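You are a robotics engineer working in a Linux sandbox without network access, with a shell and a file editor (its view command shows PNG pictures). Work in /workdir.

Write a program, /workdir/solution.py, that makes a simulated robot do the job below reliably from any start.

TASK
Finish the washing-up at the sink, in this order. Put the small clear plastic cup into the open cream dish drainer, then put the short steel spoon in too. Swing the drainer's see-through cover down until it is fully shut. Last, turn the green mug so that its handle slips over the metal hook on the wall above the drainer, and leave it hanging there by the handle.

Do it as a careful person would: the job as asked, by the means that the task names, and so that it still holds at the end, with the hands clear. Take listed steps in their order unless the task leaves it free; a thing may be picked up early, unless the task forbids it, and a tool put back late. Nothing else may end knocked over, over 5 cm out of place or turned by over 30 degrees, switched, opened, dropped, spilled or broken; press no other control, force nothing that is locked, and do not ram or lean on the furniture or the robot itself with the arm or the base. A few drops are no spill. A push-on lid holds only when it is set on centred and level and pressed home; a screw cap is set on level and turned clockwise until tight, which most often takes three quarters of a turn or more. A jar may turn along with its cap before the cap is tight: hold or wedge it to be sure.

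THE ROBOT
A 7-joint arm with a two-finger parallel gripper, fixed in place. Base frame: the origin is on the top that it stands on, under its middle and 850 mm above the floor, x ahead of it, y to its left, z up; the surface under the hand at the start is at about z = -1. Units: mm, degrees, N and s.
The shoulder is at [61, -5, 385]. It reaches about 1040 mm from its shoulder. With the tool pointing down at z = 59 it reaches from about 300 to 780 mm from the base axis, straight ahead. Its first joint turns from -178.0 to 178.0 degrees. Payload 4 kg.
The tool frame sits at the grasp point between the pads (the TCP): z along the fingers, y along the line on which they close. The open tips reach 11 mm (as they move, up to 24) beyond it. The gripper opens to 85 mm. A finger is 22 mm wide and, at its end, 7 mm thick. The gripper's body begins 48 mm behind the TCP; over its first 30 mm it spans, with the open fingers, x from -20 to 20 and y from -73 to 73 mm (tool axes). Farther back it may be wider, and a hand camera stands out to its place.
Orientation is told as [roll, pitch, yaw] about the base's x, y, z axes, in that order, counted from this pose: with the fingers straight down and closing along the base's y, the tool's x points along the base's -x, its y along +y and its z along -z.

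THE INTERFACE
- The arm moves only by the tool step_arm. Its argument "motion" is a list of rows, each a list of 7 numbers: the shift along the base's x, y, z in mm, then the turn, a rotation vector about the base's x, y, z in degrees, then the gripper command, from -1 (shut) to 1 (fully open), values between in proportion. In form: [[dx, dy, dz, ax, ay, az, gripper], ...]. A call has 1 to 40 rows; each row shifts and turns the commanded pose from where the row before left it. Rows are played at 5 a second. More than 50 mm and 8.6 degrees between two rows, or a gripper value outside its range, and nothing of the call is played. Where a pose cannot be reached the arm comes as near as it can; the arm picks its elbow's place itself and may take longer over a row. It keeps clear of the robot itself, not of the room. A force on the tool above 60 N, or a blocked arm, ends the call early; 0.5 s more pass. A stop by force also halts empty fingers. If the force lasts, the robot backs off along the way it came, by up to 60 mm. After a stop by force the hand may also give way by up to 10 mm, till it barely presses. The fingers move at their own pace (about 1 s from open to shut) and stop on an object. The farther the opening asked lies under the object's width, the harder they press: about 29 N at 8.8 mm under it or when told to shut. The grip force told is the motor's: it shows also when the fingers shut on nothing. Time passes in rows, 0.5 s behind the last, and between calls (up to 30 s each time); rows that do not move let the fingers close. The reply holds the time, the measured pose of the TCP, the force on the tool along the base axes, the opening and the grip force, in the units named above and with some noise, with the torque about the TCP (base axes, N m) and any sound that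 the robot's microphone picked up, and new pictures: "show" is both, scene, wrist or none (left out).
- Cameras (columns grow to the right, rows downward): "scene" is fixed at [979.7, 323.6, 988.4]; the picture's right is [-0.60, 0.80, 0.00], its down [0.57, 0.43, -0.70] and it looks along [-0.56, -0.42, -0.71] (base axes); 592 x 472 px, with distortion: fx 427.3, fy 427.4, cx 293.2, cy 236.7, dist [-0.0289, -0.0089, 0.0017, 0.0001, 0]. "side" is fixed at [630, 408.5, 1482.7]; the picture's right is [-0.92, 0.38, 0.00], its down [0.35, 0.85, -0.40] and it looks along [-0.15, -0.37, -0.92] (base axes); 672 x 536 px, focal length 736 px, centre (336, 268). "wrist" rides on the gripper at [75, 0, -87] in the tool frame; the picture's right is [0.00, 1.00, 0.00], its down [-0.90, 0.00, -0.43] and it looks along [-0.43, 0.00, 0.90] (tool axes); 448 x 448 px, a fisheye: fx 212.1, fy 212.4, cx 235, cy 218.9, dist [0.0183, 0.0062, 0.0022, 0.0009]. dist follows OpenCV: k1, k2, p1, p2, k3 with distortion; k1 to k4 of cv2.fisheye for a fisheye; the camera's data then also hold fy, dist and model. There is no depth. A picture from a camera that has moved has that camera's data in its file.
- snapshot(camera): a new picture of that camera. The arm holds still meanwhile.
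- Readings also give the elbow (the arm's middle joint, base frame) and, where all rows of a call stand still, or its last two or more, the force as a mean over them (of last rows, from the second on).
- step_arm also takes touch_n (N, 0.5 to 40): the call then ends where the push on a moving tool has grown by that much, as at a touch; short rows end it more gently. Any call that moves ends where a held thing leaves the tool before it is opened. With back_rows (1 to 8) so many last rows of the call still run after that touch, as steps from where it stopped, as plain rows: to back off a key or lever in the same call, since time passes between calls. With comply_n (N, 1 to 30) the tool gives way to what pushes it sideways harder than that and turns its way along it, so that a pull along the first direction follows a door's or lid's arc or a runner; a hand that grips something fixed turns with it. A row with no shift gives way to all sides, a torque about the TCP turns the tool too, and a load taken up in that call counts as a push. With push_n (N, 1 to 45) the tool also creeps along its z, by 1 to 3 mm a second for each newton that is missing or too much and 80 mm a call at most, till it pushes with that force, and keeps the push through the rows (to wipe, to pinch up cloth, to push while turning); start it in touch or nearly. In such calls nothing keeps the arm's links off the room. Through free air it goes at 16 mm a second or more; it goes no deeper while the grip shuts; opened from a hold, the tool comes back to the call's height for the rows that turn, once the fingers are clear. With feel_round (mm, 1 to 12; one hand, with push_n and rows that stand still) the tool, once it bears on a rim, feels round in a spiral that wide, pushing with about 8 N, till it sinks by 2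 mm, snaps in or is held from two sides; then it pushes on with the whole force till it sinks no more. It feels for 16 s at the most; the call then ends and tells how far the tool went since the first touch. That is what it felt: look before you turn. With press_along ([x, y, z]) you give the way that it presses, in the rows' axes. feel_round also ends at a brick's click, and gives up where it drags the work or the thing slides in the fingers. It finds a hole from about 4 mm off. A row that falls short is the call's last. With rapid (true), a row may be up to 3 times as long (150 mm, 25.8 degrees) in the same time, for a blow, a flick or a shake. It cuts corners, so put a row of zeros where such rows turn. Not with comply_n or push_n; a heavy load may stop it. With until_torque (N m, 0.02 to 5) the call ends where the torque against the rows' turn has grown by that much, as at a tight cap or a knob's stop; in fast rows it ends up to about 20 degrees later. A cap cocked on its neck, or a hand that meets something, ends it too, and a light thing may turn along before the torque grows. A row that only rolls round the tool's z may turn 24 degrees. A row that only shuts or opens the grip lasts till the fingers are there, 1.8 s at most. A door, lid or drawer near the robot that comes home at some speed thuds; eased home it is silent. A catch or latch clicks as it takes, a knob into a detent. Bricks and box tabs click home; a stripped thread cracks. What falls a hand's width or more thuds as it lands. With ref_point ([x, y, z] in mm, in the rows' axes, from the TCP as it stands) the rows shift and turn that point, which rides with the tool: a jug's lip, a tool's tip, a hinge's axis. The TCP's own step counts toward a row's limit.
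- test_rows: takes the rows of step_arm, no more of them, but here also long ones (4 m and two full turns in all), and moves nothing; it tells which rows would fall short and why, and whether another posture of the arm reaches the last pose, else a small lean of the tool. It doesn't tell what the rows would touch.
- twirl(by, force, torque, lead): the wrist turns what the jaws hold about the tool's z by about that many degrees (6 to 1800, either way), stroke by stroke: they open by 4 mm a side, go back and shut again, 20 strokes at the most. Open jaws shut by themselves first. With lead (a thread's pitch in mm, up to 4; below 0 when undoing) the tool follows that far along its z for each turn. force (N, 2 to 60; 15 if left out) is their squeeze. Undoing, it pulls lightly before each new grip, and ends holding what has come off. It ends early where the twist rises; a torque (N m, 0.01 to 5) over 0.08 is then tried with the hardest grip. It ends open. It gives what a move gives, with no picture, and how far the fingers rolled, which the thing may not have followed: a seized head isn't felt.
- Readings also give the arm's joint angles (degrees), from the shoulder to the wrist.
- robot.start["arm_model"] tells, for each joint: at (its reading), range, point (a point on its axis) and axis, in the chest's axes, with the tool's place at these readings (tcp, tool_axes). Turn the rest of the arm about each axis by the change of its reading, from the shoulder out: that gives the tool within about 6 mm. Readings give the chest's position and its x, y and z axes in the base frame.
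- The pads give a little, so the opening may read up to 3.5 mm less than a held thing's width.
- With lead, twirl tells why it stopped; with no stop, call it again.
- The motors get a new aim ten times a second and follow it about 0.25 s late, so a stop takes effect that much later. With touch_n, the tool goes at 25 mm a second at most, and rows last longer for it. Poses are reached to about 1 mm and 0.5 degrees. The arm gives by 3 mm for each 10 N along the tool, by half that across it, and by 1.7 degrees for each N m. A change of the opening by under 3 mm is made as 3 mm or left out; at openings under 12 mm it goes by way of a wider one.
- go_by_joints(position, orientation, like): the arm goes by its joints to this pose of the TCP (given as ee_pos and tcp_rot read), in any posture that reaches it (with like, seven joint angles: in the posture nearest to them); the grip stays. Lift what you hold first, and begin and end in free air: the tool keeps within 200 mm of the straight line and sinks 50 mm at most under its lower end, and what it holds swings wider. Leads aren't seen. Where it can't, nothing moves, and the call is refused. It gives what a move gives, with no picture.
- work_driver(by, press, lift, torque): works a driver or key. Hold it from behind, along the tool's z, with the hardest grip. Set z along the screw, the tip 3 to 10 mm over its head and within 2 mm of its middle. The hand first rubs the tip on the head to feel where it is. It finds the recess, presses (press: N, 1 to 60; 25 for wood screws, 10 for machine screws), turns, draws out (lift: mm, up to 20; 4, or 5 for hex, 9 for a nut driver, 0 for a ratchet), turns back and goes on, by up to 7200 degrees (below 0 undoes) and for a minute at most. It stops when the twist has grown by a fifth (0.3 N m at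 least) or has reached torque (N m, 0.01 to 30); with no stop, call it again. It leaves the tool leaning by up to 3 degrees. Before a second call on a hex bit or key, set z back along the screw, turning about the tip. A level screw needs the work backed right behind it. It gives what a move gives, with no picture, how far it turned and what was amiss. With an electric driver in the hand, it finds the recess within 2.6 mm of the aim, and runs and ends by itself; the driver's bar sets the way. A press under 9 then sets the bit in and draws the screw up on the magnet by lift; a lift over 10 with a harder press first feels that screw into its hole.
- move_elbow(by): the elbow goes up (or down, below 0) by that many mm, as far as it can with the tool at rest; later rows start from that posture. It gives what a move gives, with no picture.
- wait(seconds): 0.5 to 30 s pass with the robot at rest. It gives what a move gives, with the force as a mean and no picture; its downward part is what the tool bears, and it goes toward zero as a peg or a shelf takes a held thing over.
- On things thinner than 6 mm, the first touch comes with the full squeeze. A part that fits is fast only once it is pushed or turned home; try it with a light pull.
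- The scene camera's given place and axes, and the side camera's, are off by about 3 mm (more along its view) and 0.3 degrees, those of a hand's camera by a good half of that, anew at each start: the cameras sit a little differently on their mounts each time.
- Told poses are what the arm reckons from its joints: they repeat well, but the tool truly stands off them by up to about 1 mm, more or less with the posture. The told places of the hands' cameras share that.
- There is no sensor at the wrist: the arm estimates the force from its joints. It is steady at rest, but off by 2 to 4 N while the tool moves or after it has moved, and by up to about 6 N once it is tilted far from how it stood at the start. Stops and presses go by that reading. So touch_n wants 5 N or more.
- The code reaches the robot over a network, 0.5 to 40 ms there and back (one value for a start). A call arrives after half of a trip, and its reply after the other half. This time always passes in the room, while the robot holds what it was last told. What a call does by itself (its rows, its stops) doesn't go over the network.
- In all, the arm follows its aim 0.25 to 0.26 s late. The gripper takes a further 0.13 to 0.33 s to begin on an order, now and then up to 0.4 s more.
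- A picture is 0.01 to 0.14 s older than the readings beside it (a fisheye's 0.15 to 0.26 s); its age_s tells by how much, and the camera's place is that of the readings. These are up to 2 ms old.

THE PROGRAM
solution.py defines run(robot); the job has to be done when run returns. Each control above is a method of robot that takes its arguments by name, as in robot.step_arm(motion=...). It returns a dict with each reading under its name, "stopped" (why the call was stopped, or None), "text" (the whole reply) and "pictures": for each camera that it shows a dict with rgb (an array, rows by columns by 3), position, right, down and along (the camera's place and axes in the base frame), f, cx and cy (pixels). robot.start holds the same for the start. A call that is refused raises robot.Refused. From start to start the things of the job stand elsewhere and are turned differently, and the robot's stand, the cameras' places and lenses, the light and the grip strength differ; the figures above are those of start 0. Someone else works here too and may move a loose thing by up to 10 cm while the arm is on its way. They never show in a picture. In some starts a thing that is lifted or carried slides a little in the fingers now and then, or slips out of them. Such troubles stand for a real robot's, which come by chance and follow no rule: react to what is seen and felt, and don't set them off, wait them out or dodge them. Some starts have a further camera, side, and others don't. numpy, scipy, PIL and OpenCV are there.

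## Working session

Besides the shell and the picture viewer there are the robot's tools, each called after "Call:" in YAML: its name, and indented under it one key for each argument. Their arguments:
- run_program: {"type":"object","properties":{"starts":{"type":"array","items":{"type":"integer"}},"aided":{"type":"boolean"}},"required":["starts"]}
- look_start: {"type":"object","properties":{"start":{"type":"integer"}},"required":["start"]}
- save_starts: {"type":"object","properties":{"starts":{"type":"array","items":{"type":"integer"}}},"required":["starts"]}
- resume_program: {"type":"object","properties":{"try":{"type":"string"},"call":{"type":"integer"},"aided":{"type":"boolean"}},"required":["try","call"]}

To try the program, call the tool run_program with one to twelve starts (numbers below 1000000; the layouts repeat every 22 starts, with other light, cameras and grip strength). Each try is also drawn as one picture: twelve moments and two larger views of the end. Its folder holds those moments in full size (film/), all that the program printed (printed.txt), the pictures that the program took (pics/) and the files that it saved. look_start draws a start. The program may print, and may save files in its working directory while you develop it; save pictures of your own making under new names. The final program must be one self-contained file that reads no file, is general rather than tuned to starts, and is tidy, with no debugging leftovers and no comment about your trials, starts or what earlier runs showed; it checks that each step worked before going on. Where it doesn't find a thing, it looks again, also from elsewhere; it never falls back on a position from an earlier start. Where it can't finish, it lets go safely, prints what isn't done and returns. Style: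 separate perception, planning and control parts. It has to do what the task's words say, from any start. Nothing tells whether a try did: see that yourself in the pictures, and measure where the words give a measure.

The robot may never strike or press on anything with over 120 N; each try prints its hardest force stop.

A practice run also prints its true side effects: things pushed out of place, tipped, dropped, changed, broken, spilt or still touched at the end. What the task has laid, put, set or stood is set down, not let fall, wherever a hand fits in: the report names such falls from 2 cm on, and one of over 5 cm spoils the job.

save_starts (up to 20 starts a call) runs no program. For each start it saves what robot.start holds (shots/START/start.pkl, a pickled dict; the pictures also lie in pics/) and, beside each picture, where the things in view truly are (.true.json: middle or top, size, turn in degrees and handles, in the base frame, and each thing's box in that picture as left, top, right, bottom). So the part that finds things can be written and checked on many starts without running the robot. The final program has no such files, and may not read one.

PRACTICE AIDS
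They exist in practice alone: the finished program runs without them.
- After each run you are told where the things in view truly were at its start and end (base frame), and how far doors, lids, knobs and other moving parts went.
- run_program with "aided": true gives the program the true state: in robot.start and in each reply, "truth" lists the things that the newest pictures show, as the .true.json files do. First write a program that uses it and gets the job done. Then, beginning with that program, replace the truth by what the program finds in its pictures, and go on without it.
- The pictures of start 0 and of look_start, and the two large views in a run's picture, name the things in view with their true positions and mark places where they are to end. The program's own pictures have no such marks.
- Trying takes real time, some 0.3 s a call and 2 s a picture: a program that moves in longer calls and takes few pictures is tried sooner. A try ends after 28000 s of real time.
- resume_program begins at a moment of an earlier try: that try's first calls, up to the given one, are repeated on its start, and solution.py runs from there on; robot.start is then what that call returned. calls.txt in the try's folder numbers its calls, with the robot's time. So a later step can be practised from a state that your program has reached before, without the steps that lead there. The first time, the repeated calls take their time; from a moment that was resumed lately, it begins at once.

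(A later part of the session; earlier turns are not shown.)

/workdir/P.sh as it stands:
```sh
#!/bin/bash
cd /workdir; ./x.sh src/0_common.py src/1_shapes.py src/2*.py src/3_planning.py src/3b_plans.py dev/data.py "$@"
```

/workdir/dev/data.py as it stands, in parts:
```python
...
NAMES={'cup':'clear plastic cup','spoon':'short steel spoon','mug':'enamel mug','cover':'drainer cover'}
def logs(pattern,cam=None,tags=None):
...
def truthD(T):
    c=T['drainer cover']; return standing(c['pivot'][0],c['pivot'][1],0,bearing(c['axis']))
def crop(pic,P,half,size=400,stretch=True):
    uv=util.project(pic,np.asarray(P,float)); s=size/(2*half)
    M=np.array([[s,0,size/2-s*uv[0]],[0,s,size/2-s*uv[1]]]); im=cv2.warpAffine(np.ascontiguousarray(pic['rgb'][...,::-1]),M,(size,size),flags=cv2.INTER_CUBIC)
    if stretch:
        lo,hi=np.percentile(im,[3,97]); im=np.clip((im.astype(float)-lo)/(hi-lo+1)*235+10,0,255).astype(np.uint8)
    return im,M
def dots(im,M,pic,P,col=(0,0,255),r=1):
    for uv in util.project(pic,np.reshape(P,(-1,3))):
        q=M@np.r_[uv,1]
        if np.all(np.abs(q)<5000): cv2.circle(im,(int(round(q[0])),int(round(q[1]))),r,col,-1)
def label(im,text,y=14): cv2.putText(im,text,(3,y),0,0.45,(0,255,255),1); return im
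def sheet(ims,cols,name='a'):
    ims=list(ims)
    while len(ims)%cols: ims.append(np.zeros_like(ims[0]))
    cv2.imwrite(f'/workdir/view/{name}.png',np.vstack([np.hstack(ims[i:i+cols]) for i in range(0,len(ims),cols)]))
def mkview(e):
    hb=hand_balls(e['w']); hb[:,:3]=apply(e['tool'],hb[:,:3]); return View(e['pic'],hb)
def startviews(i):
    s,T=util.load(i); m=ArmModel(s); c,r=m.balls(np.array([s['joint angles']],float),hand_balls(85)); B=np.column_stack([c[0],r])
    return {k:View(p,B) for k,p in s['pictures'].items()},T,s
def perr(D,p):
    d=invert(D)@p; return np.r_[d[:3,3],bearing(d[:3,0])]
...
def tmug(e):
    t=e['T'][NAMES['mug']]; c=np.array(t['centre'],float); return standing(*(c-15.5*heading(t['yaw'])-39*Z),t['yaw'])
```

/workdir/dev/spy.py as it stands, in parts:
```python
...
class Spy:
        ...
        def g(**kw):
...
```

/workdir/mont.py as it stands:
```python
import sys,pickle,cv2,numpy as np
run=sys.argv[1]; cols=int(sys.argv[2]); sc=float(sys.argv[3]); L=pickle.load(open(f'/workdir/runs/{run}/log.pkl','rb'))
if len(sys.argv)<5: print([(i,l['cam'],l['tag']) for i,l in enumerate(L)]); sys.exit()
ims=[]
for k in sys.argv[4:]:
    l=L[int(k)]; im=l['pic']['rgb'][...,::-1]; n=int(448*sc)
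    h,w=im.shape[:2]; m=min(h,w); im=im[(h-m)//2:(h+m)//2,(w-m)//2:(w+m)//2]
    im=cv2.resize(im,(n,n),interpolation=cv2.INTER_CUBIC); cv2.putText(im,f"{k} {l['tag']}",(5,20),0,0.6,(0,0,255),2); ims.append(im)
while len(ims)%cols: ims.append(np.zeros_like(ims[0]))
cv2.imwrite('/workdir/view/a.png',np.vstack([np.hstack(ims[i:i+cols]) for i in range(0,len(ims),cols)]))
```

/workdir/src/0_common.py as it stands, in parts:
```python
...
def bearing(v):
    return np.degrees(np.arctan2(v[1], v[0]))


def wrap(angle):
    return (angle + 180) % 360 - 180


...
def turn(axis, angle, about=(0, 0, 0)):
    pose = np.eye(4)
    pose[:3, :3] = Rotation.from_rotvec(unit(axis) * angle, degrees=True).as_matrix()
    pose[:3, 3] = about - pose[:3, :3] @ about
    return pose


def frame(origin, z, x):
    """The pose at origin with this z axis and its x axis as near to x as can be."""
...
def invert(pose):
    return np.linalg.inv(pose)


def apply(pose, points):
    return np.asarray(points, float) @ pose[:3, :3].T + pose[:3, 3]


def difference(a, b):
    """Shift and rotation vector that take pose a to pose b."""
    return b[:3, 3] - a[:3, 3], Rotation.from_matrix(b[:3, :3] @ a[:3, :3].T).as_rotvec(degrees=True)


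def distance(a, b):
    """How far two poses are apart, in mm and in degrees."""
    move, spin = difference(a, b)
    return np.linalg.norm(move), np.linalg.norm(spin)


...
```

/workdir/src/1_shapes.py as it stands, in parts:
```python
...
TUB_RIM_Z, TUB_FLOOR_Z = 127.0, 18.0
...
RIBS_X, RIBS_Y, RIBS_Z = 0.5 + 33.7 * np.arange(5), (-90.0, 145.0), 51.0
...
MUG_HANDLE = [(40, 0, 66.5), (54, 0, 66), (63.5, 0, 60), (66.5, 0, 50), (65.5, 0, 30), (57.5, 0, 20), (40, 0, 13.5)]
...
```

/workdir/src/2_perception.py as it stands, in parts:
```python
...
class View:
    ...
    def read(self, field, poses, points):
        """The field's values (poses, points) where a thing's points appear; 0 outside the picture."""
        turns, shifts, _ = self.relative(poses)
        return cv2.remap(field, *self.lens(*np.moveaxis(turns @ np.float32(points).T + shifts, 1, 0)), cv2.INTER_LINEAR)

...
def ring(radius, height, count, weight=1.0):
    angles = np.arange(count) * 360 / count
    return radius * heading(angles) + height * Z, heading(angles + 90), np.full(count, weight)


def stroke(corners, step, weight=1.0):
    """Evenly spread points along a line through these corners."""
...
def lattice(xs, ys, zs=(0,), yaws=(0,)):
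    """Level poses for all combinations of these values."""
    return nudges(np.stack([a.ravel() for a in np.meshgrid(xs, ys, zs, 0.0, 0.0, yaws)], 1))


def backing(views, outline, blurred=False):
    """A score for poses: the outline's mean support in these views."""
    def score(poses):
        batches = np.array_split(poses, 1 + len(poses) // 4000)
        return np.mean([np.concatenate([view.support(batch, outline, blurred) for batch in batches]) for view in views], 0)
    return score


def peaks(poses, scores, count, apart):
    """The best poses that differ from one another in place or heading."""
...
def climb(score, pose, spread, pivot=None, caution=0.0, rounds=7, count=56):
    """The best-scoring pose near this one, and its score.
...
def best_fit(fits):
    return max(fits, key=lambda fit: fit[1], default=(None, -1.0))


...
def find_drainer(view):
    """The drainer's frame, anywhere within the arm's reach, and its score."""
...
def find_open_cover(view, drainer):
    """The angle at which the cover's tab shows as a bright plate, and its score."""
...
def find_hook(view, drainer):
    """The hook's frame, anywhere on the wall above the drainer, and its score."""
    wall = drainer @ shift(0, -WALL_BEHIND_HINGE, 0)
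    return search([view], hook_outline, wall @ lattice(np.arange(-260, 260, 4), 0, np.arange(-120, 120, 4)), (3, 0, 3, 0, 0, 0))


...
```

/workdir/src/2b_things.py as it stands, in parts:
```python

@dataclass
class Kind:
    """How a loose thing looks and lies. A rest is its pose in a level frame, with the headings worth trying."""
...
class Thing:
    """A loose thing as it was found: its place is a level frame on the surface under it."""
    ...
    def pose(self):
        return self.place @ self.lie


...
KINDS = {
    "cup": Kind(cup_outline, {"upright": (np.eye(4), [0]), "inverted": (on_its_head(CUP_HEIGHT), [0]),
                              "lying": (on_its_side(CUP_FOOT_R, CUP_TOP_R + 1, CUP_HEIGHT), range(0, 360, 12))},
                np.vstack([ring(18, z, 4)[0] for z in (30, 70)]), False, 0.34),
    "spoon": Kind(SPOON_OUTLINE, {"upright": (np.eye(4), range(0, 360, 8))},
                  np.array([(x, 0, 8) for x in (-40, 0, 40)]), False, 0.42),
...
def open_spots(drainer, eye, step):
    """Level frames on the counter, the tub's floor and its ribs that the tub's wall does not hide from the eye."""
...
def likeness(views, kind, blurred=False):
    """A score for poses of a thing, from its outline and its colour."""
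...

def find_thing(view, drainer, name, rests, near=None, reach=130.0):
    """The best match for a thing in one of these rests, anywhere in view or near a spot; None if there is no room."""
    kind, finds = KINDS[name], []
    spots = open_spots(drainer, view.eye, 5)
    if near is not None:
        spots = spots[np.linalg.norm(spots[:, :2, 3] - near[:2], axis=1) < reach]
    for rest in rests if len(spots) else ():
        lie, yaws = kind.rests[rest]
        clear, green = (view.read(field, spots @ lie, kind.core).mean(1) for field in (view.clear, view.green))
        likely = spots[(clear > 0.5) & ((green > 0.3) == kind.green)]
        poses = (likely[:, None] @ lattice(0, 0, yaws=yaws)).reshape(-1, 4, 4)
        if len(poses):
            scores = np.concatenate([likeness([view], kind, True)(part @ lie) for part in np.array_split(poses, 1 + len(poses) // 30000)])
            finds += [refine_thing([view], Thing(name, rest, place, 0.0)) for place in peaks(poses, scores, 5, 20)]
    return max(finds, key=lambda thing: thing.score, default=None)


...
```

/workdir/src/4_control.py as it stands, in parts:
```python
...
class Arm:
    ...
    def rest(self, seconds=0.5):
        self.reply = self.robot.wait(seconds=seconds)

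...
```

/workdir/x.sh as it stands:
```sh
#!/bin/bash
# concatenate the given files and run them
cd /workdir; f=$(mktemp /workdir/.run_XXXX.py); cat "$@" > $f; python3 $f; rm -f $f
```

View /workdir/start0/pics/000_scene.png

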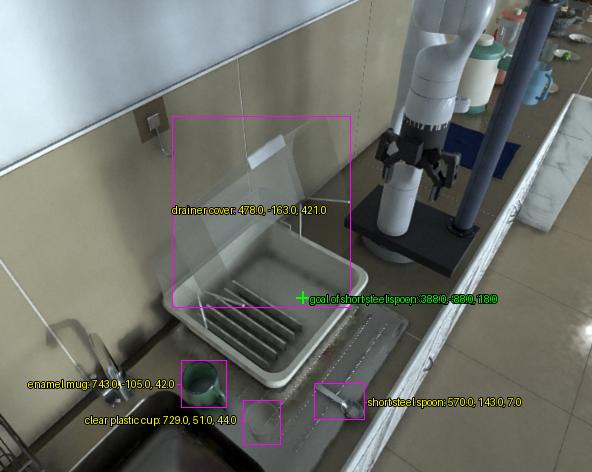

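View /workdir/start0/pics/000_wrist.png

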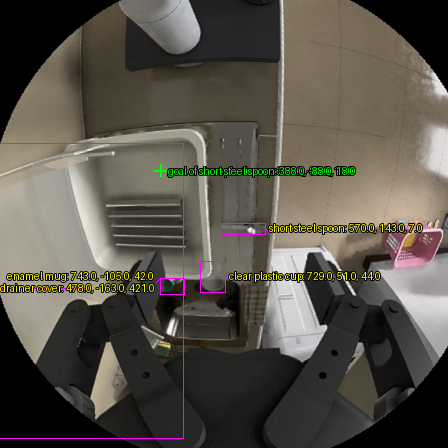

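```bash
cd /workdir && cat > dev/p23.py <<'E'
for i in range(28):
    V,T,s=startviews(i); TD=truthD(T); out=f'{i:2d}'
    for cam in ('scene','side'):
        if cam not in V: continue
        v=V[cam]; D,sc=find_drainer(v)
        for name in ('mug','cup','spoon'):
            t0=time.time(); f=find_thing(v,D,name,['upright']); t=T.get(NAMES[name])
            if f is None or t is None: out+=f' | {cam} {name} none'; continue
            c=apply(invert(D)@f.pose,dict(cup=(0,0,40.5),spoon=(0,0,4),mug=(15.5,0,39))[name]); d=np.linalg.norm(c-apply(invert(TD),t['centre']))
            ye=wrap(bearing((invert(D)@f.pose)[:3,0])-(t['yaw']-bearing(TD[:3,0])))
            out+=f" | {cam[:2]} {name} {f.score:.2f} d{d:4.0f}"+(f' y{ye:4.0f}' if name=='mug' else '')+f" {time.time()-t0:.1f}s"
    print(out)
E
./P.sh dev/p23.py; cat util.py | head -40
```

```text
 0 | sc mug 0.63 d   2 y  -3 0.3s | sc cup 0.42 d   4 0.1s | sc spoon 0.42 d   4 2.2s | si mug 0.66 d   1 y  -2 0.1s | si cup 0.46 d   4 0.1s | si spoon 0.50 d   1 2.3s
 1 | sc mug 0.61 d   3 y   0 0.2s | sc cup 0.49 d   1 0.1s | sc spoon 0.50 d   3 1.9s | si mug 0.50 d   0 y  -2 0.1s | si cup 0.53 d   1 0.1s | si spoon 0.55 d   0 2.4s
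 2 | sc mug 0.62 d   3 y   0 0.3s | sc cup 0.41 d   2 0.1s | sc spoon 0.42 d 300 1.8s | si mug 0.56 d   3 y  -1 0.1s | si cup 0.67 d   1 0.1s | si spoon 0.52 d   1 2.2s
 3 | sc mug 0.63 d   1 y   5 0.3s | sc cup 0.29 d 616 0.1s | sc spoon 0.42 d   1 2.1s | si mug 0.71 d   3 y   0 0.1s | si cup 0.57 d 249 0.1s | si spoon 0.45 d   6 2.3s
 4 | sc mug 0.67 d   2 y   1 0.4s | sc cup 0.46 d   2 0.1s | sc spoon 0.43 d 320 1.9s | si mug 0.56 d   2 y   2 0.1s | si cup 0.50 d   1 0.1s | si spoon 0.51 d   1 2.5s
 5 | sc mug 0.55 d   0 y   2 0.3s | sc cup 0.26 d   5 0.1s | sc spoon 0.40 d 288 2.0s | si mug 0.54 d   2 y  -7 0.1s | si cup 0.56 d   1 0.1s | si spoon 0.50 d   1 1.8s
 6 | sc mug 0.58 d  26 y 116 0.3s | sc cup 0.47 d   2 0.1s | sc spoon 0.42 d 307 2.1s | si mug 0.62 d   1 y   3 0.1s | si cup 0.37 d 215 0.1s | si spoon 0.46 d   1 2.3s
 7 | sc mug 0.60 d   1 y  -1 0.2s | sc cup 0.39 d   2 0.1s | sc spoon 0.43 d   1 1.9s | si mug 0.71 d   1 y  -1 0.1s | si cup 0.58 d   3 0.1s | si spoon 0.45 d   3 2.3s
 8 | sc mug 0.60 d   1 y   3 0.3s | sc cup 0.35 d   3 0.1s | sc spoon 0.48 d   2 2.0s | si mug 0.65 d   0 y   1 0.1s | si cup 0.70 d   1 0.1s | si spoon 0.49 d   0 2.2s
 9 | sc mug 0.56 d   2 y   0 0.2s | sc cup 0.53 d   4 0.1s | sc spoon 0.46 d   3 2.2s | si mug 0.69 d   1 y  -1 0.1s | si cup 0.55 d   2 0.1s | si spoon 0.49 d   5 2.0s
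10 | sc mug 0.63 d   1 y   1 0.3s | sc cup 0.34 d   1 0.1s | sc spoon 0.38 d   1 2.0s | si mug 0.54 d   6 y -17 0.1s | si cup 0.71 d   1 0.1s | si spoon 0.52 d   1 2.2s
11 | sc mug 0.63 d   2 y  -2 0.2s | sc cup 0.44 d   2 0.1s | sc spoon 0.45 d   1 2.0s | si mug 0.61 d   2 y  -1 0.1s | si cup 0.52 d   2 0.1s | si spoon 0.52 d   2 2.0s
12 | sc mug 0.69 d  20 y -60 0.4s | sc cup 0.41 d   3 0.1s | sc spoon 0.45 d 320 1.8s | si mug 0.72 d   1 y  -1 0.1s | si cup 0.65 d   2 0.1s | si spoon 0.50 d   2 2.3s
13 | sc mug 0.59 d   4 y  -3 0.3s | sc cup 0.37 d   1 0.1s | sc spoon 0.46 d   2 1.8s | si mug 0.53 d   2 y   1 0.1s | si cup 0.46 d   2 0.1s | si spoon 0.53 d   1 2.2s
14 | sc mug 0.66 d   1 y   1 0.3s | sc cup 0.32 d   6 0.1s | sc spoon 0.49 d   4 1.6s | si mug 0.49 d   7 y -28 0.1s | si cup 0.66 d   3 0.1s | si spoon 0.51 d   3 1.7s
15 | sc mug 0.65 d   2 y  -1 0.3s | sc cup 0.41 d   2 0.1s | sc spoon 0.49 d   1 1.9s | si mug 0.71 d   2 y  -0 0.1s | si cup 0.70 d   2 0.1s | si spoon 0.54 d   2 2.1s
16 | sc mug 0.67 d   1 y  -3 0.3s | sc cup 0.42 d   4 0.1s | sc spoon 0.43 d 320 1.9s | si mug 0.63 d   1 y  -1 0.1s | si cup 0.52 d   2 0.1s | si spoon 0.51 d   1 2.0s
17 | sc mug 0.62 d   1 y   2 0.2s | sc cup 0.46 d   1 0.1s | sc spoon 0.45 d   1 2.1s | si mug 0.57 d   2 y   2 0.1s | si cup 0.53 d   2 0.1s | si spoon 0.53 d   1 2.2s
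18 | sc mug 0.61 d   2 y  -1 0.2s | sc cup 0.43 d   4 0.1s | sc spoon 0.44 d   2 1.7s | si mug 0.51 d   1 y   1 0.1s | si cup 0.51 d   1 0.1s | si spoon 0.52 d   0 2.1s
19 | sc mug 0.60 d   1 y  -2 0.3s | sc cup 0.39 d   3 0.1s | sc spoon 0.49 d   2 2.0s | si mug 0.70 d   2 y   0 0.1s | si cup 0.64 d   1 0.1s | si spoon 0.47 d   2 2.1s
20 | sc mug 0.50 d   4 y   1 0.1s | sc cup 0.45 d   2 0.1s | sc spoon 0.41 d 232 1.8s | si mug 0.17 d  26 y  74 0.1s | si cup 0.59 d   1 0.1s | si spoon 0.50 d   0 2.2s
21 | sc mug 0.66 d   1 y  -1 0.2s | sc cup 0.39 d   2 0.1s | sc spoon 0.39 d 232 2.0s | si mug 0.60 d   1 y   1 0.2s | si cup 0.56 d   2 0.1s | si spoon 0.55 d   1 2.3s
22 | sc mug 0.59 d   2 y   1 0.2s | sc cup 0.41 d   2 0.1s | sc spoon 0.42 d 308 1.9s | si mug 0.71 d   0 y   2 0.1s | si cup 0.63 d   1 0.1s | si spoon 0.54 d   1 2.1s
23 | sc mug 0.59 d   2 y  -1 0.3s | sc cup 0.40 d   4 0.1s | sc spoon 0.42 d 327 1.7s | si mug 0.60 d   2 y  -0 0.1s | si cup 0.66 d   1 0.1s | si spoon 0.52 d   1 2.0s
24 | sc mug 0.60 d   1 y  -1 0.2s | sc cup 0.45 d   1 0.1s | sc spoon 0.50 d   0 1.8s | si mug 0.51 d   4 y -13 0.1s | si cup 0.65 d   1 0.1s | si spoon 0.56 d   0 2.0s
25 | sc mug 0.65 d   1 y  -3 0.1s | sc cup 0.41 d   1 0.1s | sc spoon 0.43 d   1 1.7s | si mug 0.45 d   3 y -19 0.1s | si cup 0.59 d   3 0.1s | si spoon 0.48 d   2 1.5s
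26 | sc mug 0.54 d   1 y  -1 0.3s | sc cup 0.44 d   2 0.1s | sc spoon 0.41 d 232 1.9s | si mug 0.55 d   2 y   1 0.1s | si cup 0.48 d   2 0.1s | si spoon 0.51 d   0 2.1s
27 | sc mug 0.62 d   4 y  -0 0.2s | sc cup 0.47 d   2 0.1s | sc spoon 0.42 d 292 1.6s | si mug 0.57 d   4 y   0 0.1s | si cup 0.58 d   2 0.1s | si spoon 0.47 d   2 1.6s
import pickle,json,numpy as np,cv2
def load(i):
    s=pickle.load(open(f'/workdir/shots/{i}/start.pkl','rb'))
    T={}
    for c in s['pictures']:
        for t in json.load(open(f'/workdir/shots/{i}/pics/000_{c}.true.json'))['things']: T[t['name']]=t
    return s,T
def frame(T):
    c=T['drainer cover']; a=np.array(c['axis'],float); a/=np.linalg.norm(a)
    R=np.array([a,[-a[1],a[0],0],[0,0,1]]).T
    o=np.array([c['pivot'][0],c['pivot'][1],0.])
    return o,R
def project(pic,P):
    P=np.asarray(P,float); d=P-pic['position']
    x,y,z=d@pic['right'],d@pic['down'],d@pic['along']
    fy=pic.get('fy',pic['f']); k=pic.get('dist'); m=pic.get('model')
    if m=='fisheye':
        r=np.hypot(x,y)+1e-12; t=np.arctan2(r,z); t2=t*t
        s=t*(1+t2*(k[0]+t2*(k[1]+t2*(k[2]+t2*k[3]))))/r; a,b=x*s,y*s
    else:
        a,b=x/z,y/z
        if k is not None:
            r2=a*a+b*b; g=1+r2*(k[0]+r2*(k[1]+r2*k[4]))
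            a,b=a*g+2*k[2]*a*b+k[3]*(r2+2*a*a),b*g+k[2]*(r2+2*b*b)+2*k[3]*a*b
    return np.stack([pic['f']*a+pic['cx'],fy*b+pic['cy']],-1)
def plane_view(pic,origin,ex,ey,xr,yr,res,interp=cv2.INTER_CUBIC):
    xs=np.arange(xr[0],xr[1],res); ys=np.arange(yr[0],yr[1],res if yr[1]>yr[0] else -res)
    X,Y=np.meshgrid(xs,ys); P=np.asarray(origin)+X[...,None]*np.asarray(ex)+Y[...,None]*np.asarray(ey)
    uv=project(pic,P).astype(np.float32)
    return cv2.remap(np.ascontiguousarray(pic['rgb'][...,::-1]),uv[...,0],uv[...,1],interp)
def grid(im,xr,yr,res,step=20,col=(0,255,255)):
    im=im.copy(); ov=im.copy(); sy=1 if yr[1]>yr[0] else -1
    for x in np.arange(np.ceil(xr[0]/step)*step,xr[1],step):
        c=int(round((x-xr[0])/res)); cv2.line(ov,(c,0),(c,im.shape[0]),col,1); cv2.putText(im,str(int(x)),(c+2,12),0,0.4,col,1); cv2.putText(ov,str(int(x)),(c+2,12),0,0.4,col,1)
    for y in np.arange(np.ceil(min(yr)/step)*step,max(yr),step):
        r=int(round((y-yr[0])/res*sy)); cv2.line(ov,(0,r),(im.shape[1],r),col,1); cv2.putText(im,str(int(y)),(2,r-2),0,0.4,col,1); cv2.putText(ov,str(int(y)),(2,r-2),0,0.4,col,1)
    return cv2.addWeighted(im,0.8,ov,0.2,0)
def ray(pic,uv):
    uv=np.asarray(uv,float); a=(uv[...,0]-pic['cx'])/pic['f']; b=(uv[...,1]-pic['cy'])/pic.get('fy',pic['f']); k=pic.get('dist')
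    if pic.get('model')=='fisheye':
```

```bash
cd /workdir && grep -l prehang dev/p*.py; for f in $(grep -l prehang dev/p*.py); do echo "== $f"; cat $f; done; echo; cat runs/013_start6/printed.txt | cut -c1-260 | head -60; python3 mont.py 012_start0 1 1
```

```text
dev/p15.py
dev/p17.py
== dev/p15.py
ims=[]
H=np.array([(x,0,z) for x,z in MUG_HANDLE])
for tag in ('mugview','mughover','muggrip','prehang'):
  for e in list(logs('013_start[23456]','wrist',[tag]))[:5]:
    p=tmug(e); im,M=crop(e['pic'],apply(p,(10,0,60)),70 if tag in('mugview','mughover') else 150,380,False)
    if tag!='prehang': dots(im,M,e['pic'],apply(p,np.vstack([ring(39,78,36)[0],ring(38,0,24)[0],stroke(H,5)[0]])))
    ims.append(label(im,e['id']))
sheet(ims,5)
== dev/p17.py
ims=[]
Wi=np.array([(0,y,z) for y,z in HOOK_WIRE])
P=np.vstack([stroke(Wi,5)[0],stroke(rectangle(np.array([0,1,560]),72*X,74*Z),6)[0],stroke(rectangle(np.array([0,8,557.5]),26*X,27*Z),6)[0]])
for cam,tag,h in (('wrist','hook1',75),('wrist','hook2',75),('scene','hook1',40),('wrist','prehang',100)):
  for e in list(logs('013_start[23456]',cam,[tag]))[:5]:
    W=truthD(e['T'])@shift(72,-175,0); im,M=crop(e['pic'],apply(W,(0,15,540)),h,380,True); dots(im,M,e['pic'],apply(W,P))
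    ims.append(label(im,e['id']))
sheet(ims,5)

   truth mug [252.4  53.   42. ] -45.0 0
   truth cup [241.8 285.7  44. ] 87.0 0
plan cup 206 36.0 [ 55.9  64.7 -33.5  56.8  50.4  71.3  43.6]
   truth cup [241.8 285.7  44. ] 87.0 0
  end err [ 2.3 -0.7  3.4  0.2 -1.5 -0.8  1.8]
  low 245.88643203649434 [ 2.6 -0.5  3.3 -0.  -1.5 -0.8  1.6] [ 31.5  25.  -21.7 118.2  28.2  53.    3.9]
  end err [ 0.3  0.   0.3  0.  -0.4 -0.1  0.3] (array(22.9), array(14.5))
  down [-0.4  0.1 -9.6]
   truth cup [-113.8   40.3   58. ] 22.0 0
   truth spoon [ 91.9 311.1   7. ] 45.0 4
plan spoon 229 50 [  76.5   61.    -2.    63.8   20.    67.7 -132.3]
   truth spoon [ 91.9 311.1   7. ] 45.0 4
# 40 step_ 10 t 64.9 [293.2, 511.8, 166.2] F [1.1, 0.4, 1.4] w 0.0 15.8 q [76, 55, 2, 68, 17, 68, -128]  ['stopped in row 9: the held thing left the tool; the commanded pose is ']
TROUBLE spoon stopped in row 9: the held thing left the tool; the commanded pose is now the measured one [293.2 511.8 166.2] 0.0
   truth spoon [110.3 306.9   7. ] 53.0 4
plan spoon 238 50 [  77.7   60.2    1.3   65.5   19.1   64.  -123.9]
   truth spoon [110.3 306.9   7. ] 53.0 4
  end err [ 1.2  0.2  1.9 -0.  -1.2  0.1  1.6]
  low 264.22387124693984 [ 0.1 -0.1  0.   0.1 -0.1 -0.1 -0.3] [  62.    39.3   14.6  102.9    1.1   56.1 -149.9]
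  end err [-0.2  0.1 -0.2 -0.2  0.5  0.3 -0.1] (array(58.3), array(1.3))
  down [ 0.2 -0.2 -7.5]
   truth spoon [-75.  117.4  21. ] -10.0 4
plan cover 236.75078117946248 9.0 [  6.6   0.2   1.7  81.1 -34.8  87.   32.3]
  ease 8.089785721580995 -0.0
  ease 0.1897857215810177 -0.0
   truth mug [253.1  53.7  42. ] -45.0 0
plan mug 282 0.0 [ 46.5  73.7  21.7  25.1 -21.   82.9 -37.3]
   truth mug [253.1  53.7  42. ] -45.0 0
hang 271.05853471569276 (22, 35) [ 88.8  58.5 137.1 100.8 -89.5  88.6   4.7] grip [-26.2  26.2  72. ] [ 0.  0. -1.]
in hand err [ 2.6 -3.7  3.1]
pull True [-0.6  5.5  0.2]
swing None
[(0, 'wrist', 'survey'), (1, 'scene', 'survey'), (2, 'side', 'survey'), (3, 'wrist', 'cuphover'), (4, 'wrist', 'cuplifted'), (5, 'wrist', 'trouble'), (6, 'scene', 'trouble'), (7, 'side', 'trouble'), (8, 'wrist', 'trouble2'), (9, 'scene', 'trouble2'), (10, 'side', 'trouble2'), (11, 'wrist', 'survey'), (12, 'scene', 'survey'), (13, 'side', 'survey')]
```

```bash
cd /workdir && cat > dev/p24.py <<'E'
ims=[]
P=np.vstack([ring(39,78,36)[0],ring(35,5,24)[0],stroke(MUG_HANDLE,5)[0]])
for run in ('012_start1','013_start2','013_start3','013_start4','013_start5','013_start6'):
    hov=list(logs(run,'wrist',['mughover']))[-1]; g=list(logs(run,'wrist',['muggrip']))[-1]
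    grip=invert(tmug(hov))@g['tool']
    for tag in ('muglifted','prehang'):
        e=list(logs(run,'wrist',[tag]))[-1]; v=mkview(e); pose=e['tool']@invert(grip)
        t0=time.time()
        f,sc=climb(likeness([v],KINDS['mug']),pose,(2,2,2,3,3,3),e['tool'],0.002,rounds=10,count=112)
        c=e['T'][NAMES['mug']]['centre']
        print(run,tag,'grip',grip[:3,3],grip[:3,2],'score %.2f -> %.2f'%(likeness([v],KINDS['mug'])(pose[None])[0],sc),'err nominal',e['tool'][:3,:3].T@(apply(pose,(15.5,0,39))-c),'fit',e['tool'][:3,:3].T@(apply(f,(15.5,0,39))-c),'rot',e['tool'][:3,:3].T@difference(pose,f)[1],'%.2f'%(time.time()-t0))
        im,M=crop(e['pic'],apply(pose,(10,0,60)),130,400,False); dots(im,M,e['pic'],apply(pose,P),(255,0,0)); dots(im,M,e['pic'],apply(f,P)); ims.append(label(im,e['id']))
sheet(ims,4)
E
./P.sh dev/p24.py
```

```text
012_start1 muglifted grip [ 8.6 35.7 72.8] [ 0. -0. -1.] score 0.28 -> 0.59 err nominal [-1.4  3.   1.2] fit [0.6 0.1 3.3] rot [ 2.2 -1.  -5.7] 0.03
012_start1 prehang grip [ 8.6 35.7 72.8] [ 0. -0. -1.] score 0.32 -> 0.66 err nominal [-1.4  2.9  0.6] fit [ 1.1 -0.   1.6] rot [-0.3  0.6 -3.8] 0.03
013_start2 muglifted grip [ 9.8 35.6 72.3] [-0. -0. -1.] score 0.36 -> 0.57 err nominal [-2.6  4.   0.7] fit [-0.4  1.  -0.6] rot [-0.9  1.9 -3.8] 0.03
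013_start2 prehang grip [ 9.8 35.6 72.3] [-0. -0. -1.] score 0.34 -> 0.60 err nominal [-2.6  4.2 -0.5] fit [ 0.   2.  -0.1] rot [ 0.5  2.6 -5.6] 0.03
013_start3 muglifted grip [-20.5  31.5  72.7] [ 0.2  0.1 -1. ] score 0.45 -> 0.56 err nominal [ 0.8 -1.9  0. ] fit [ 2.5 -0.5 -0.3] rot [ 0.5 -0.2  3.7] 0.03
013_start3 prehang grip [-20.5  31.5  72.7] [ 0.2  0.1 -1. ] score 0.46 -> 0.55 err nominal [ 0.8 -2.4 -0.1] fit [ 2.6 -0.8 -1. ] rot [ 0.6 -0.6  2.9] 0.03
013_start4 muglifted grip [ 9.6 35.6 72.8] [-0. -0. -1.] score 0.40 -> 0.56 err nominal [-2.6  4.8  0.6] fit [-0.5  0.5  0.8] rot [ 1.9 -1.  -5.9] 0.03
013_start4 prehang grip [ 9.6 35.6 72.8] [-0. -0. -1.] score 0.38 -> 0.66 err nominal [-3.   4.2  0.7] fit [-1.6 -0.3  0.5] rot [ 1.4  1.4 -6.5] 0.03
013_start5 muglifted grip [-1.5 37.1 72.9] [ 0.2 -0.  -1. ] score 0.30 -> 0.65 err nominal [-1.8  1.9 -0.4] fit [-1.7 -1.5  2.3] rot [ 1.   3.7 -0.7] 0.03
013_start5 prehang grip [-1.5 37.1 72.9] [ 0.2 -0.  -1. ] score 0.30 -> 0.64 err nominal [-3.8  2.7  0.7] fit [-2.5 -1.5  2.2] rot [ 1.9  2.4 -1.5] 0.03
013_start6 muglifted grip [-26.3  26.2  72.6] [ 0. -0. -1.] score 0.56 -> 0.65 err nominal [-0.5  2.1 -0.4] fit [-2.3  2.4  0.1] rot [ 2.5  0.4 -0.1] 0.03
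013_start6 prehang grip [-26.3  26.2  72.6] [ 0. -0. -1.] score 0.43 -> 0.68 err nominal [-2.6  3.6 -2.2] fit [-0.9  1.  -1.8] rot [ 2.5 -0.6 -7.5] 0.03
```

View /workdir/view/a.png

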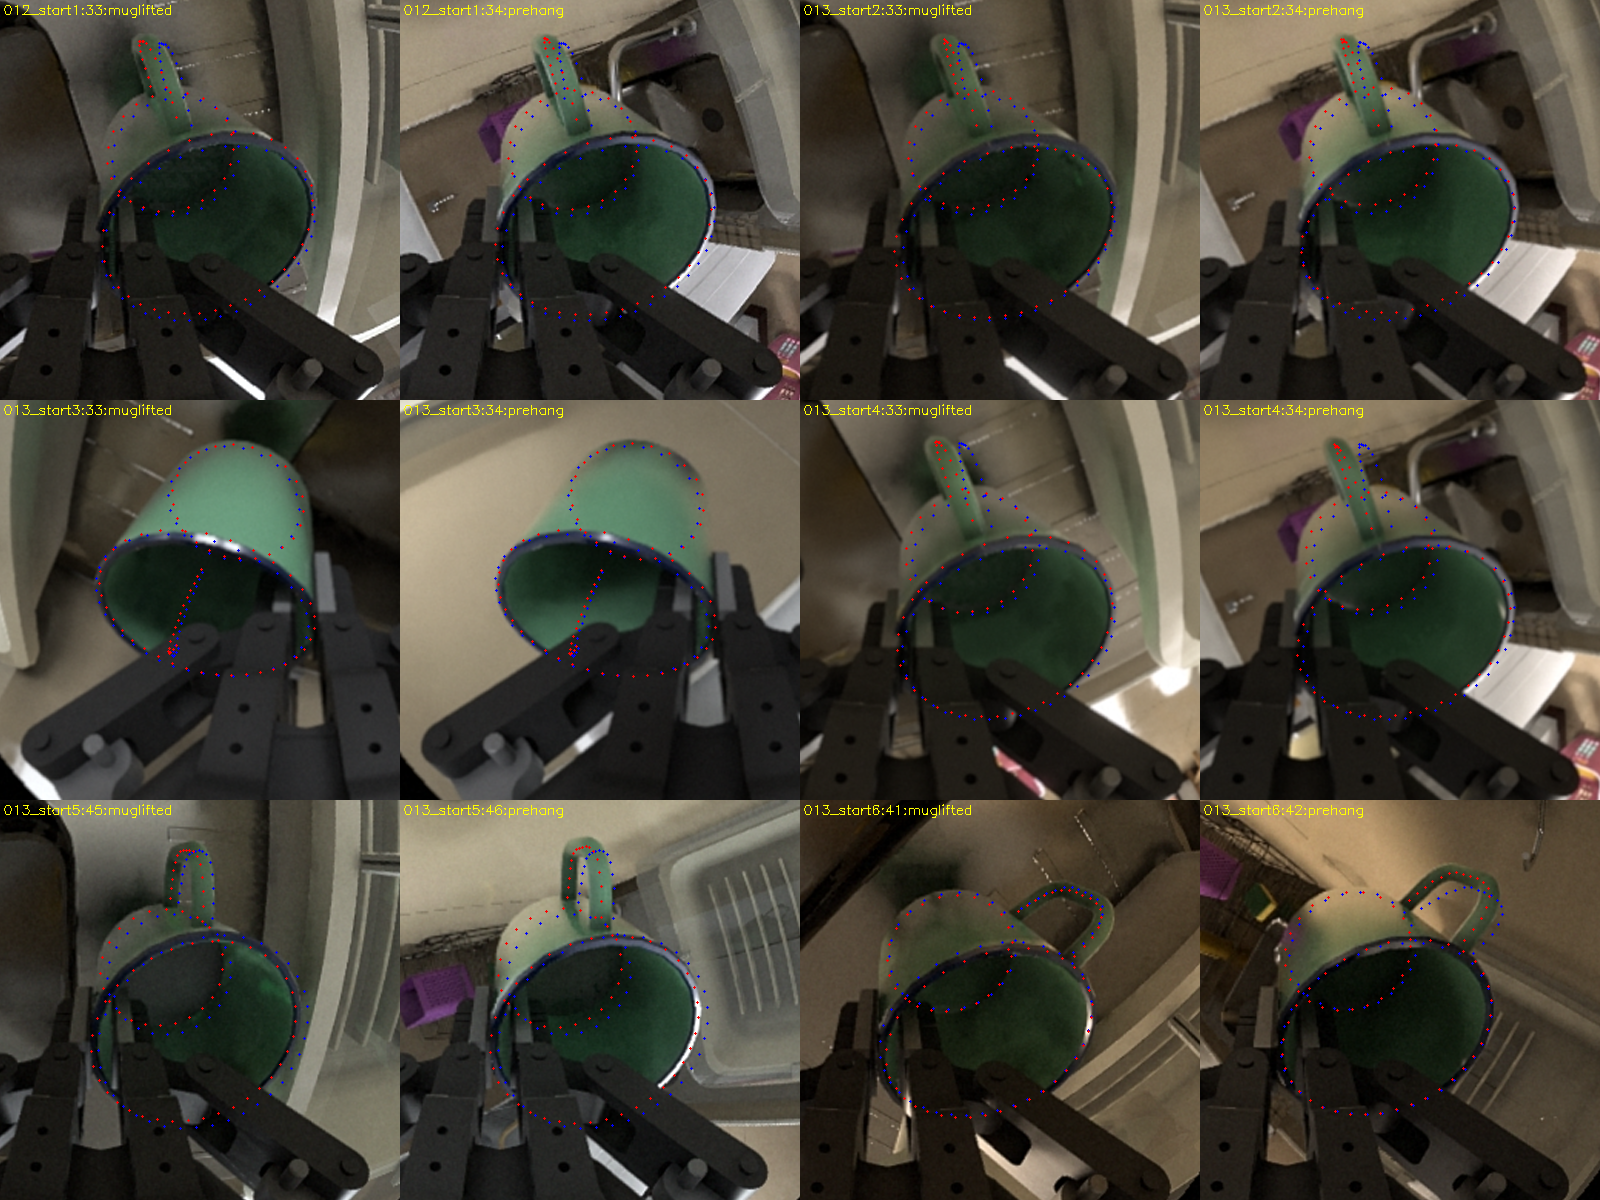

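```bash
cd /workdir && python3 - <<'E'
import re
s=open('src/2b_things.py').read()
a=s.index('def find_thing(')
s=s[:a]+'''def fit_thing(views, thing, caution=0.0):
    """The thing at the nearby place that fits the views best."""
    kind = KINDS[thing.name]
    spread = (3, 3, 0, 0, 0, 3 * (len(kind.rests[thing.rest][1]) > 1))
    pose, score = climb(likeness(views, kind), thing.pose, spread, thing.place, caution)
    return replace(thing, place=pose @ invert(thing.lie), score=score)


def candidates(view, drainer, name, rest):
    """The few places in this view that look most like the thing in this rest."""
    kind = KINDS[name]
    lie, yaws = kind.rests[rest]
    spots = open_spots(drainer, view.eye, 5)
    clear, green = (view.read(field, spots @ lie, kind.core).mean(1) for field in (view.clear, view.green))
    likely = spots[(clear > 0.5) & ((green > 0.3) == kind.green)]
    if not len(likely):
        return []
    places = (likely[:, None] @ lattice(0, 0, yaws=yaws)).reshape(-1, 4, 4)
    scores = np.concatenate([likeness([view], kind, True)(part @ lie) for part in np.array_split(places, 1 + len(places) // 30000)])
    return [Thing(name, rest, place, 0.0) for place in peaks(places, scores - rib_handicap(places), 6, 20)]


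def rib_handicap(places):
    """The ribs' many edges flatter any outline that is laid on them."""
    return 0.1 * (places[..., 2, 3] > (TUB_FLOOR_Z + RIBS_Z) / 2)


def find_thing(views, drainer, name):
    """The thing, or None. One view can tell it only when upright; more views tell it in any rest."""
    kind, alone = KINDS[name], len(views) == 1
    finds = [fit_thing(views, thing) for view in views for rest in (["upright"] if alone else kind.rests)
             for thing in candidates(view, drainer, name, rest)]
    thing, score = best_fit((thing, thing.score - rib_handicap(thing.place)) for thing in finds)
    return thing if score > kind.sure * (1 if alone else 0.85) else None


def track_thing(view, thing, reach):
    """The thing if it still is within reach of its place and turned much as it was, else None."""
    kind, steps = KINDS[thing.name], np.arange(-reach, reach + 1, 3)
    places = thing.place @ lattice(steps, steps)
    starts = peaks(places, likeness([view], kind, True)(places @ thing.lie), 3, 6)
    found = max((fit_thing([view], replace(thing, place=place), 0.003) for place in starts), key=lambda fit: fit.score)
    return found if found.score > 0.75 * kind.sure else None


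def find_mug_grip(view, tool, grip):
    """The tool's pose in the frame of the mug that it holds, or None if the mug is not seen in the hand."""
    kind, mug = KINDS["mug"], tool @ invert(grip)
    rough = [climb(likeness([view], kind, True), tool @ turn(Y, pivot) @ invert(grip), (3, 2, 3, 3, 5, 4), tool, 0.004)[0]
             for pivot in (-14, 0, 14)]
    fits = [climb(likeness([view], kind), start, (2, 2, 2, 3, 3, 3), tool, 0.002, 10, 112) for start in [mug] + rough]
    pose, score = best_fit((pose, score - 0.003 * distance(pose, mug)[1]) for pose, score in fits)
    return invert(pose) @ tool if score > 0.35 else None


def mug_hangs(view, hook):
    """Whether the mug's green fills the room just under the hook."""
    steps = (-15, 0, 15)
    return view.read(view.green, hook[None], lattice(steps, 40, np.add(steps, 441))[:, :3, 3]).mean() > 0.4


class Room:
    """What is known of the drainer, its cover, the hook and the loose things."""

    def __init__(self):
        self.drainer = self.hook = self.cover_angle = None
        self.drainer_views = []
        self.things = {}

    def take_overview(self, views):
        """Learns what it can from one view of each camera; the hand's camera tells the drainer's place best."""
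        fits = [(view, *find_drainer(view)) for view in sorted(views, key=lambda view: not view.fisheye)]
        seen = [(view, drainer) for view, drainer, score in fits if score > 0.45]
        if not seen:
            return
        self.drainer = seen[0][1]
        seen = [(view, drainer, self.drainer @ invert(drainer)) for view, drainer in seen if not view.fisheye]
        angle, score = best_fit(find_open_cover(view, drainer) for view, drainer, _ in seen)
        if score > 0.62:
            self.cover_angle = angle
        hook, score = best_fit((mend @ hook, score) for view, drainer, mend in seen for hook, score in [find_hook(view, drainer)])
        if score > 0.3 and self.hook is None:
            self.hook = hook
        for name, (view, drainer, mend) in itertools.product(("cup", "mug"), seen):
            thing = None if name in self.things else find_thing([view], drainer, name)
            if thing:
                self.things[name] = replace(thing, place=mend @ thing.place)

    def watch_drainer(self, view):
        """Corrects the drainer's place from a close view; tells whether the view shows it."""
        pose, score = climb(backing([view], DRAINER_OUTLINE), self.drainer, (3, 3, 0, 0, 0, 0.8))
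        if score < 0.45:
            elsewhere, better = find_drainer(view)
            if better > 0.45:
                pose, score = elsewhere, better
        if score > 0.28:
            self.drainer_views = self.drainer_views[-2:] * bool(distance(pose, self.drainer)[0] < 8) + [view]
            self.drainer = climb(backing(self.drainer_views, DRAINER_OUTLINE), pose, (1.5, 1.5, 0, 0, 0, 0.4))[0]
        return score > 0.28

    def spot(self, thing):
        """Where a thing is in the drainer's frame."""
        return apply(invert(self.drainer), thing.place[:3, 3])
'''
s=s.replace('''@dataclass
class Kind:''','''@dataclass
class Kind:''')
open('src/2b_things.py','w').write(s)
E
cat > dev/p25.py <<'E'
# drainer tracking and hover checks over the logged runs
for run in ('012_start1','013_start0','013_start2','013_start3','013_start4','013_start5','013_start6'):
    st=int(run.split('start')[1]); V,T,s=startviews(st); R=Room(); t0=time.time(); R.take_overview(list(V.values())); TD=truthD(T)
    print(run,'overview %.1fs'%(time.time()-t0),perr(TD,R.drainer),R.cover_angle,perr(TD,R.hook),{k:R.spot(t).round() for k,t in R.things.items()})
    out=[]
    for e in logs(run,'wrist'):
        v=mkview(e); t0=time.time(); ok=R.watch_drainer(v); err=perr(truthD(e['T']),R.drainer)
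        out.append(f"{e['tag']}{'+' if ok else '-'} {np.hypot(*err[:2]):.0f}/{err[3]:.1f}")
    print('   ',' '.join(out))
E
./P.sh dev/p25.py
```

```text
012_start1 overview 2.0s [-4.   0.6  0.  -0.3] 112.0 [  65.9 -174.7    1.5   -0.3] {'cup': array([268., 172.,   3.]), 'mug': array([250.,  68.,   3.])}
    survey+ 1/0.1 cuphover- 1/0.1 cuphover- 1/0.1 cuplifted- 1/0.1 cupover- 1/0.1 cupleft+ 0/0.5 spoonhover- 0/0.5 spoonlifted- 0/0.5 spoonover- 0/0.5 spoonleft+ 3/-0.6 drainer+ 2/-0.6 tabhover+ 3/-0.0 tableft- 3/-0.0 shut+ 3/-0.0 hook1- 3/-0.0 hook2- 3/-0.0 mugview+ 2/0.0 mughover- 2/0.0 muggrip- 2/0.0 muglifted- 2/0.0 prehang- 2/0.0 above- 2/0.0 in+ 2/0.1 swung- 2/0.1 hung- 2/0.1
013_start0 overview 2.0s [-2.1 -3.6  0.  -0. ] 112.0 [  70.4 -178.6    2.1   -0. ] {'cup': array([255., 219.,   3.]), 'mug': array([267.,  47.,   3.])}
    survey+ 1/-0.1 cuphover- 1/-0.1 cuplifted+ 2/-0.2 trouble+ 1/-0.1 trouble2+ 1/-0.1 survey+ 1/-0.0 cuphover+ 2/-0.3 cuplifted+ 2/-0.4 cupover- 2/-0.4 cupleft+ 2/-0.3 spoonhover- 2/-0.3 trouble- 2/-0.3 trouble2- 2/-0.3 spoonhover- 2/-0.3 trouble- 2/-0.3 trouble2- 2/-0.3 drainer+ 2/-0.3 tabhover+ 2/-0.1 tabhover- 2/-0.1 tableft- 2/-0.1 shut+ 1/-0.4 hook1- 1/-0.4 hook2- 1/-0.4 mugview+ 2/-0.2 mughover- 2/-0.2 muggrip- 2/-0.2 muglifted- 2/-0.2 prehang+ 1/-0.2 above+ 1/-0.2 trouble+ 2/-0.7 trouble2+ 2/-0.7 hook1- 2/-0.7 hook2- 2/-0.7 mugview+ 1/-0.4
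013_start2 overview 2.2s [-0.5  1.5  0.   0.3] 111.5 [  73.1 -173.2    1.8    0.3] {'cup': array([180., 297.,   3.]), 'mug': array([252.,  71.,   3.])}
    survey+ 1/0.2 cuphover- 1/0.2 cuplifted+ 3/0.2 cupover- 3/0.2 cupleft+ 2/0.1 spoonhover- 2/0.1 spoonlifted- 2/0.1 spoonover- 2/0.1 spoonleft+ 0/0.3 drainer+ 0/0.2 tabhover+ 0/0.2 tabhover- 1/0.2 tableft- 1/0.2 shut+ 1/-0.0 hook1- 1/-0.0 hook2- 1/-0.0 mugview+ 1/0.3 mughover- 1/0.3 muggrip- 1/0.3 muglifted- 1/0.3 prehang- 1/0.3 above- 1/0.3 in- 1/0.3 swung- 1/0.3 hung- 1/0.3
013_start3 overview 2.5s [-1.1 -2.9  0.  -0.4] 111.5 [  71.1 -178.4    8.2   -0.4] {'cup': array([280.,  41.,   3.]), 'mug': array([283.,  37.,   3.])}
    survey+ 2/0.1 cuphover- 2/0.1 cuplifted- 2/0.1 cupover- 2/0.1 cupleft+ 0/-0.3 spoonhover- 0/-0.3 spoonlifted- 0/-0.3 spoonover- 0/-0.3 spoonleft+ 0/-0.3 drainer+ 1/0.0 tabhover+ 1/0.0 tabhover- 1/0.0 tableft- 1/0.0 shut+ 2/-0.1 hook1- 2/-0.1 hook2- 2/-0.1 mugview+ 2/-0.2 mughover- 2/-0.2 muggrip- 2/-0.2 muglifted- 2/-0.2 prehang+ 4/-0.0 above- 4/-0.0 in- 4/-0.0 swung- 4/-0.0 hung- 4/-0.0
013_start4 overview 2.3s [-2.5  0.9  0.  -0.4] 111.5 [  68.7 -174.6    2.2   -0.4] {'cup': array([241., 308.,   3.]), 'mug': array([264., 128.,   3.])}
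    survey+ 1/-0.1 cuphover- 1/-0.1 cuplifted+ 2/-0.1 cupover- 2/-0.1 cupleft+ 2/-0.3 spoonhover- 2/-0.3 spoonlifted+ 2/-0.4 spoonover- 2/-0.4 spoonleft+ 1/-0.3 drainer+ 1/-0.1 tabhover+ 1/0.1 tabhover- 3/0.1 tableft- 3/0.1 shut+ 2/-0.0 hook1- 2/-0.0 hook2- 2/-0.0 mugview+ 2/-0.0 mughover- 2/-0.0 muggrip- 2/-0.0 muglifted- 2/-0.0 prehang- 2/-0.0 above- 2/-0.0 in+ 1/0.2 swung- 1/0.2 hung- 1/0.2
013_start5 overview 2.3s [-3.3 -1.8  0.   0. ] 111.5 [  68.2 -176.8    2.5    0. ] {'cup': array([232., 298.,   3.])}
    survey+ 2/0.1 cuphover- 2/0.1 cupmissed- 2/0.1 trouble- 2/0.1 trouble2- 2/0.1 survey+ 2/0.0 cuphover- 2/0.0 cuplifted+ 13/0.5 cupover- 13/0.5 cupleft+ 9/-0.7 spoonhover- 9/-0.7 spoonlifted+ 15/0.2 spoonover- 15/0.2 spoonleft+ 6/-2.1 drainer+ 2/-0.3 tabhover+ 2/-0.6 tabhover- 2/-0.6 tableft- 2/-0.6 shut+ 1/-0.4 hook1- 1/-0.4 hook2- 1/-0.4 mugview+ 2/-0.5 mughover- 2/-0.5 muggrip- 2/-0.5 muglifted- 2/-0.5 prehang+ 2/-0.5 above+ 3/-0.4 in+ 4/-0.8 swung- 4/-0.8 hung- 4/-0.8
013_start6 overview 2.4s [-0.3  1.1  0.   0.6] 112.0 [  73.6 -173.1    1.     0.6] {'cup': array([243., 286.,   3.]), 'mug': array([252.,  68.,   3.])}
    survey+ 2/0.0 cuphover- 2/0.0 cuplifted+ 3/0.0 cupover- 3/0.0 cupleft+ 2/0.3 spoonhover- 2/0.3 trouble+ 0/-0.0 trouble2+ 0/0.0 spoonhover- 0/0.0 spoonlifted+ 1/0.2 spoonover- 1/0.2 spoonleft+ 0/-0.0 drainer+ 1/-0.1 tabhover+ 2/0.3 tabhover- 2/0.3 tabhover- 2/0.3 tableft- 2/0.3 shut+ 1/0.2 hook1- 1/0.2 hook2- 1/0.2 mugview+ 0/0.3 mughover- 0/0.3 muggrip- 0/0.3 muglifted- 0/0.3 prehang- 0/0.3 above- 0/0.3 in- 0/0.3 swung+ 0/0.4 hung+ 2/0.5
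```

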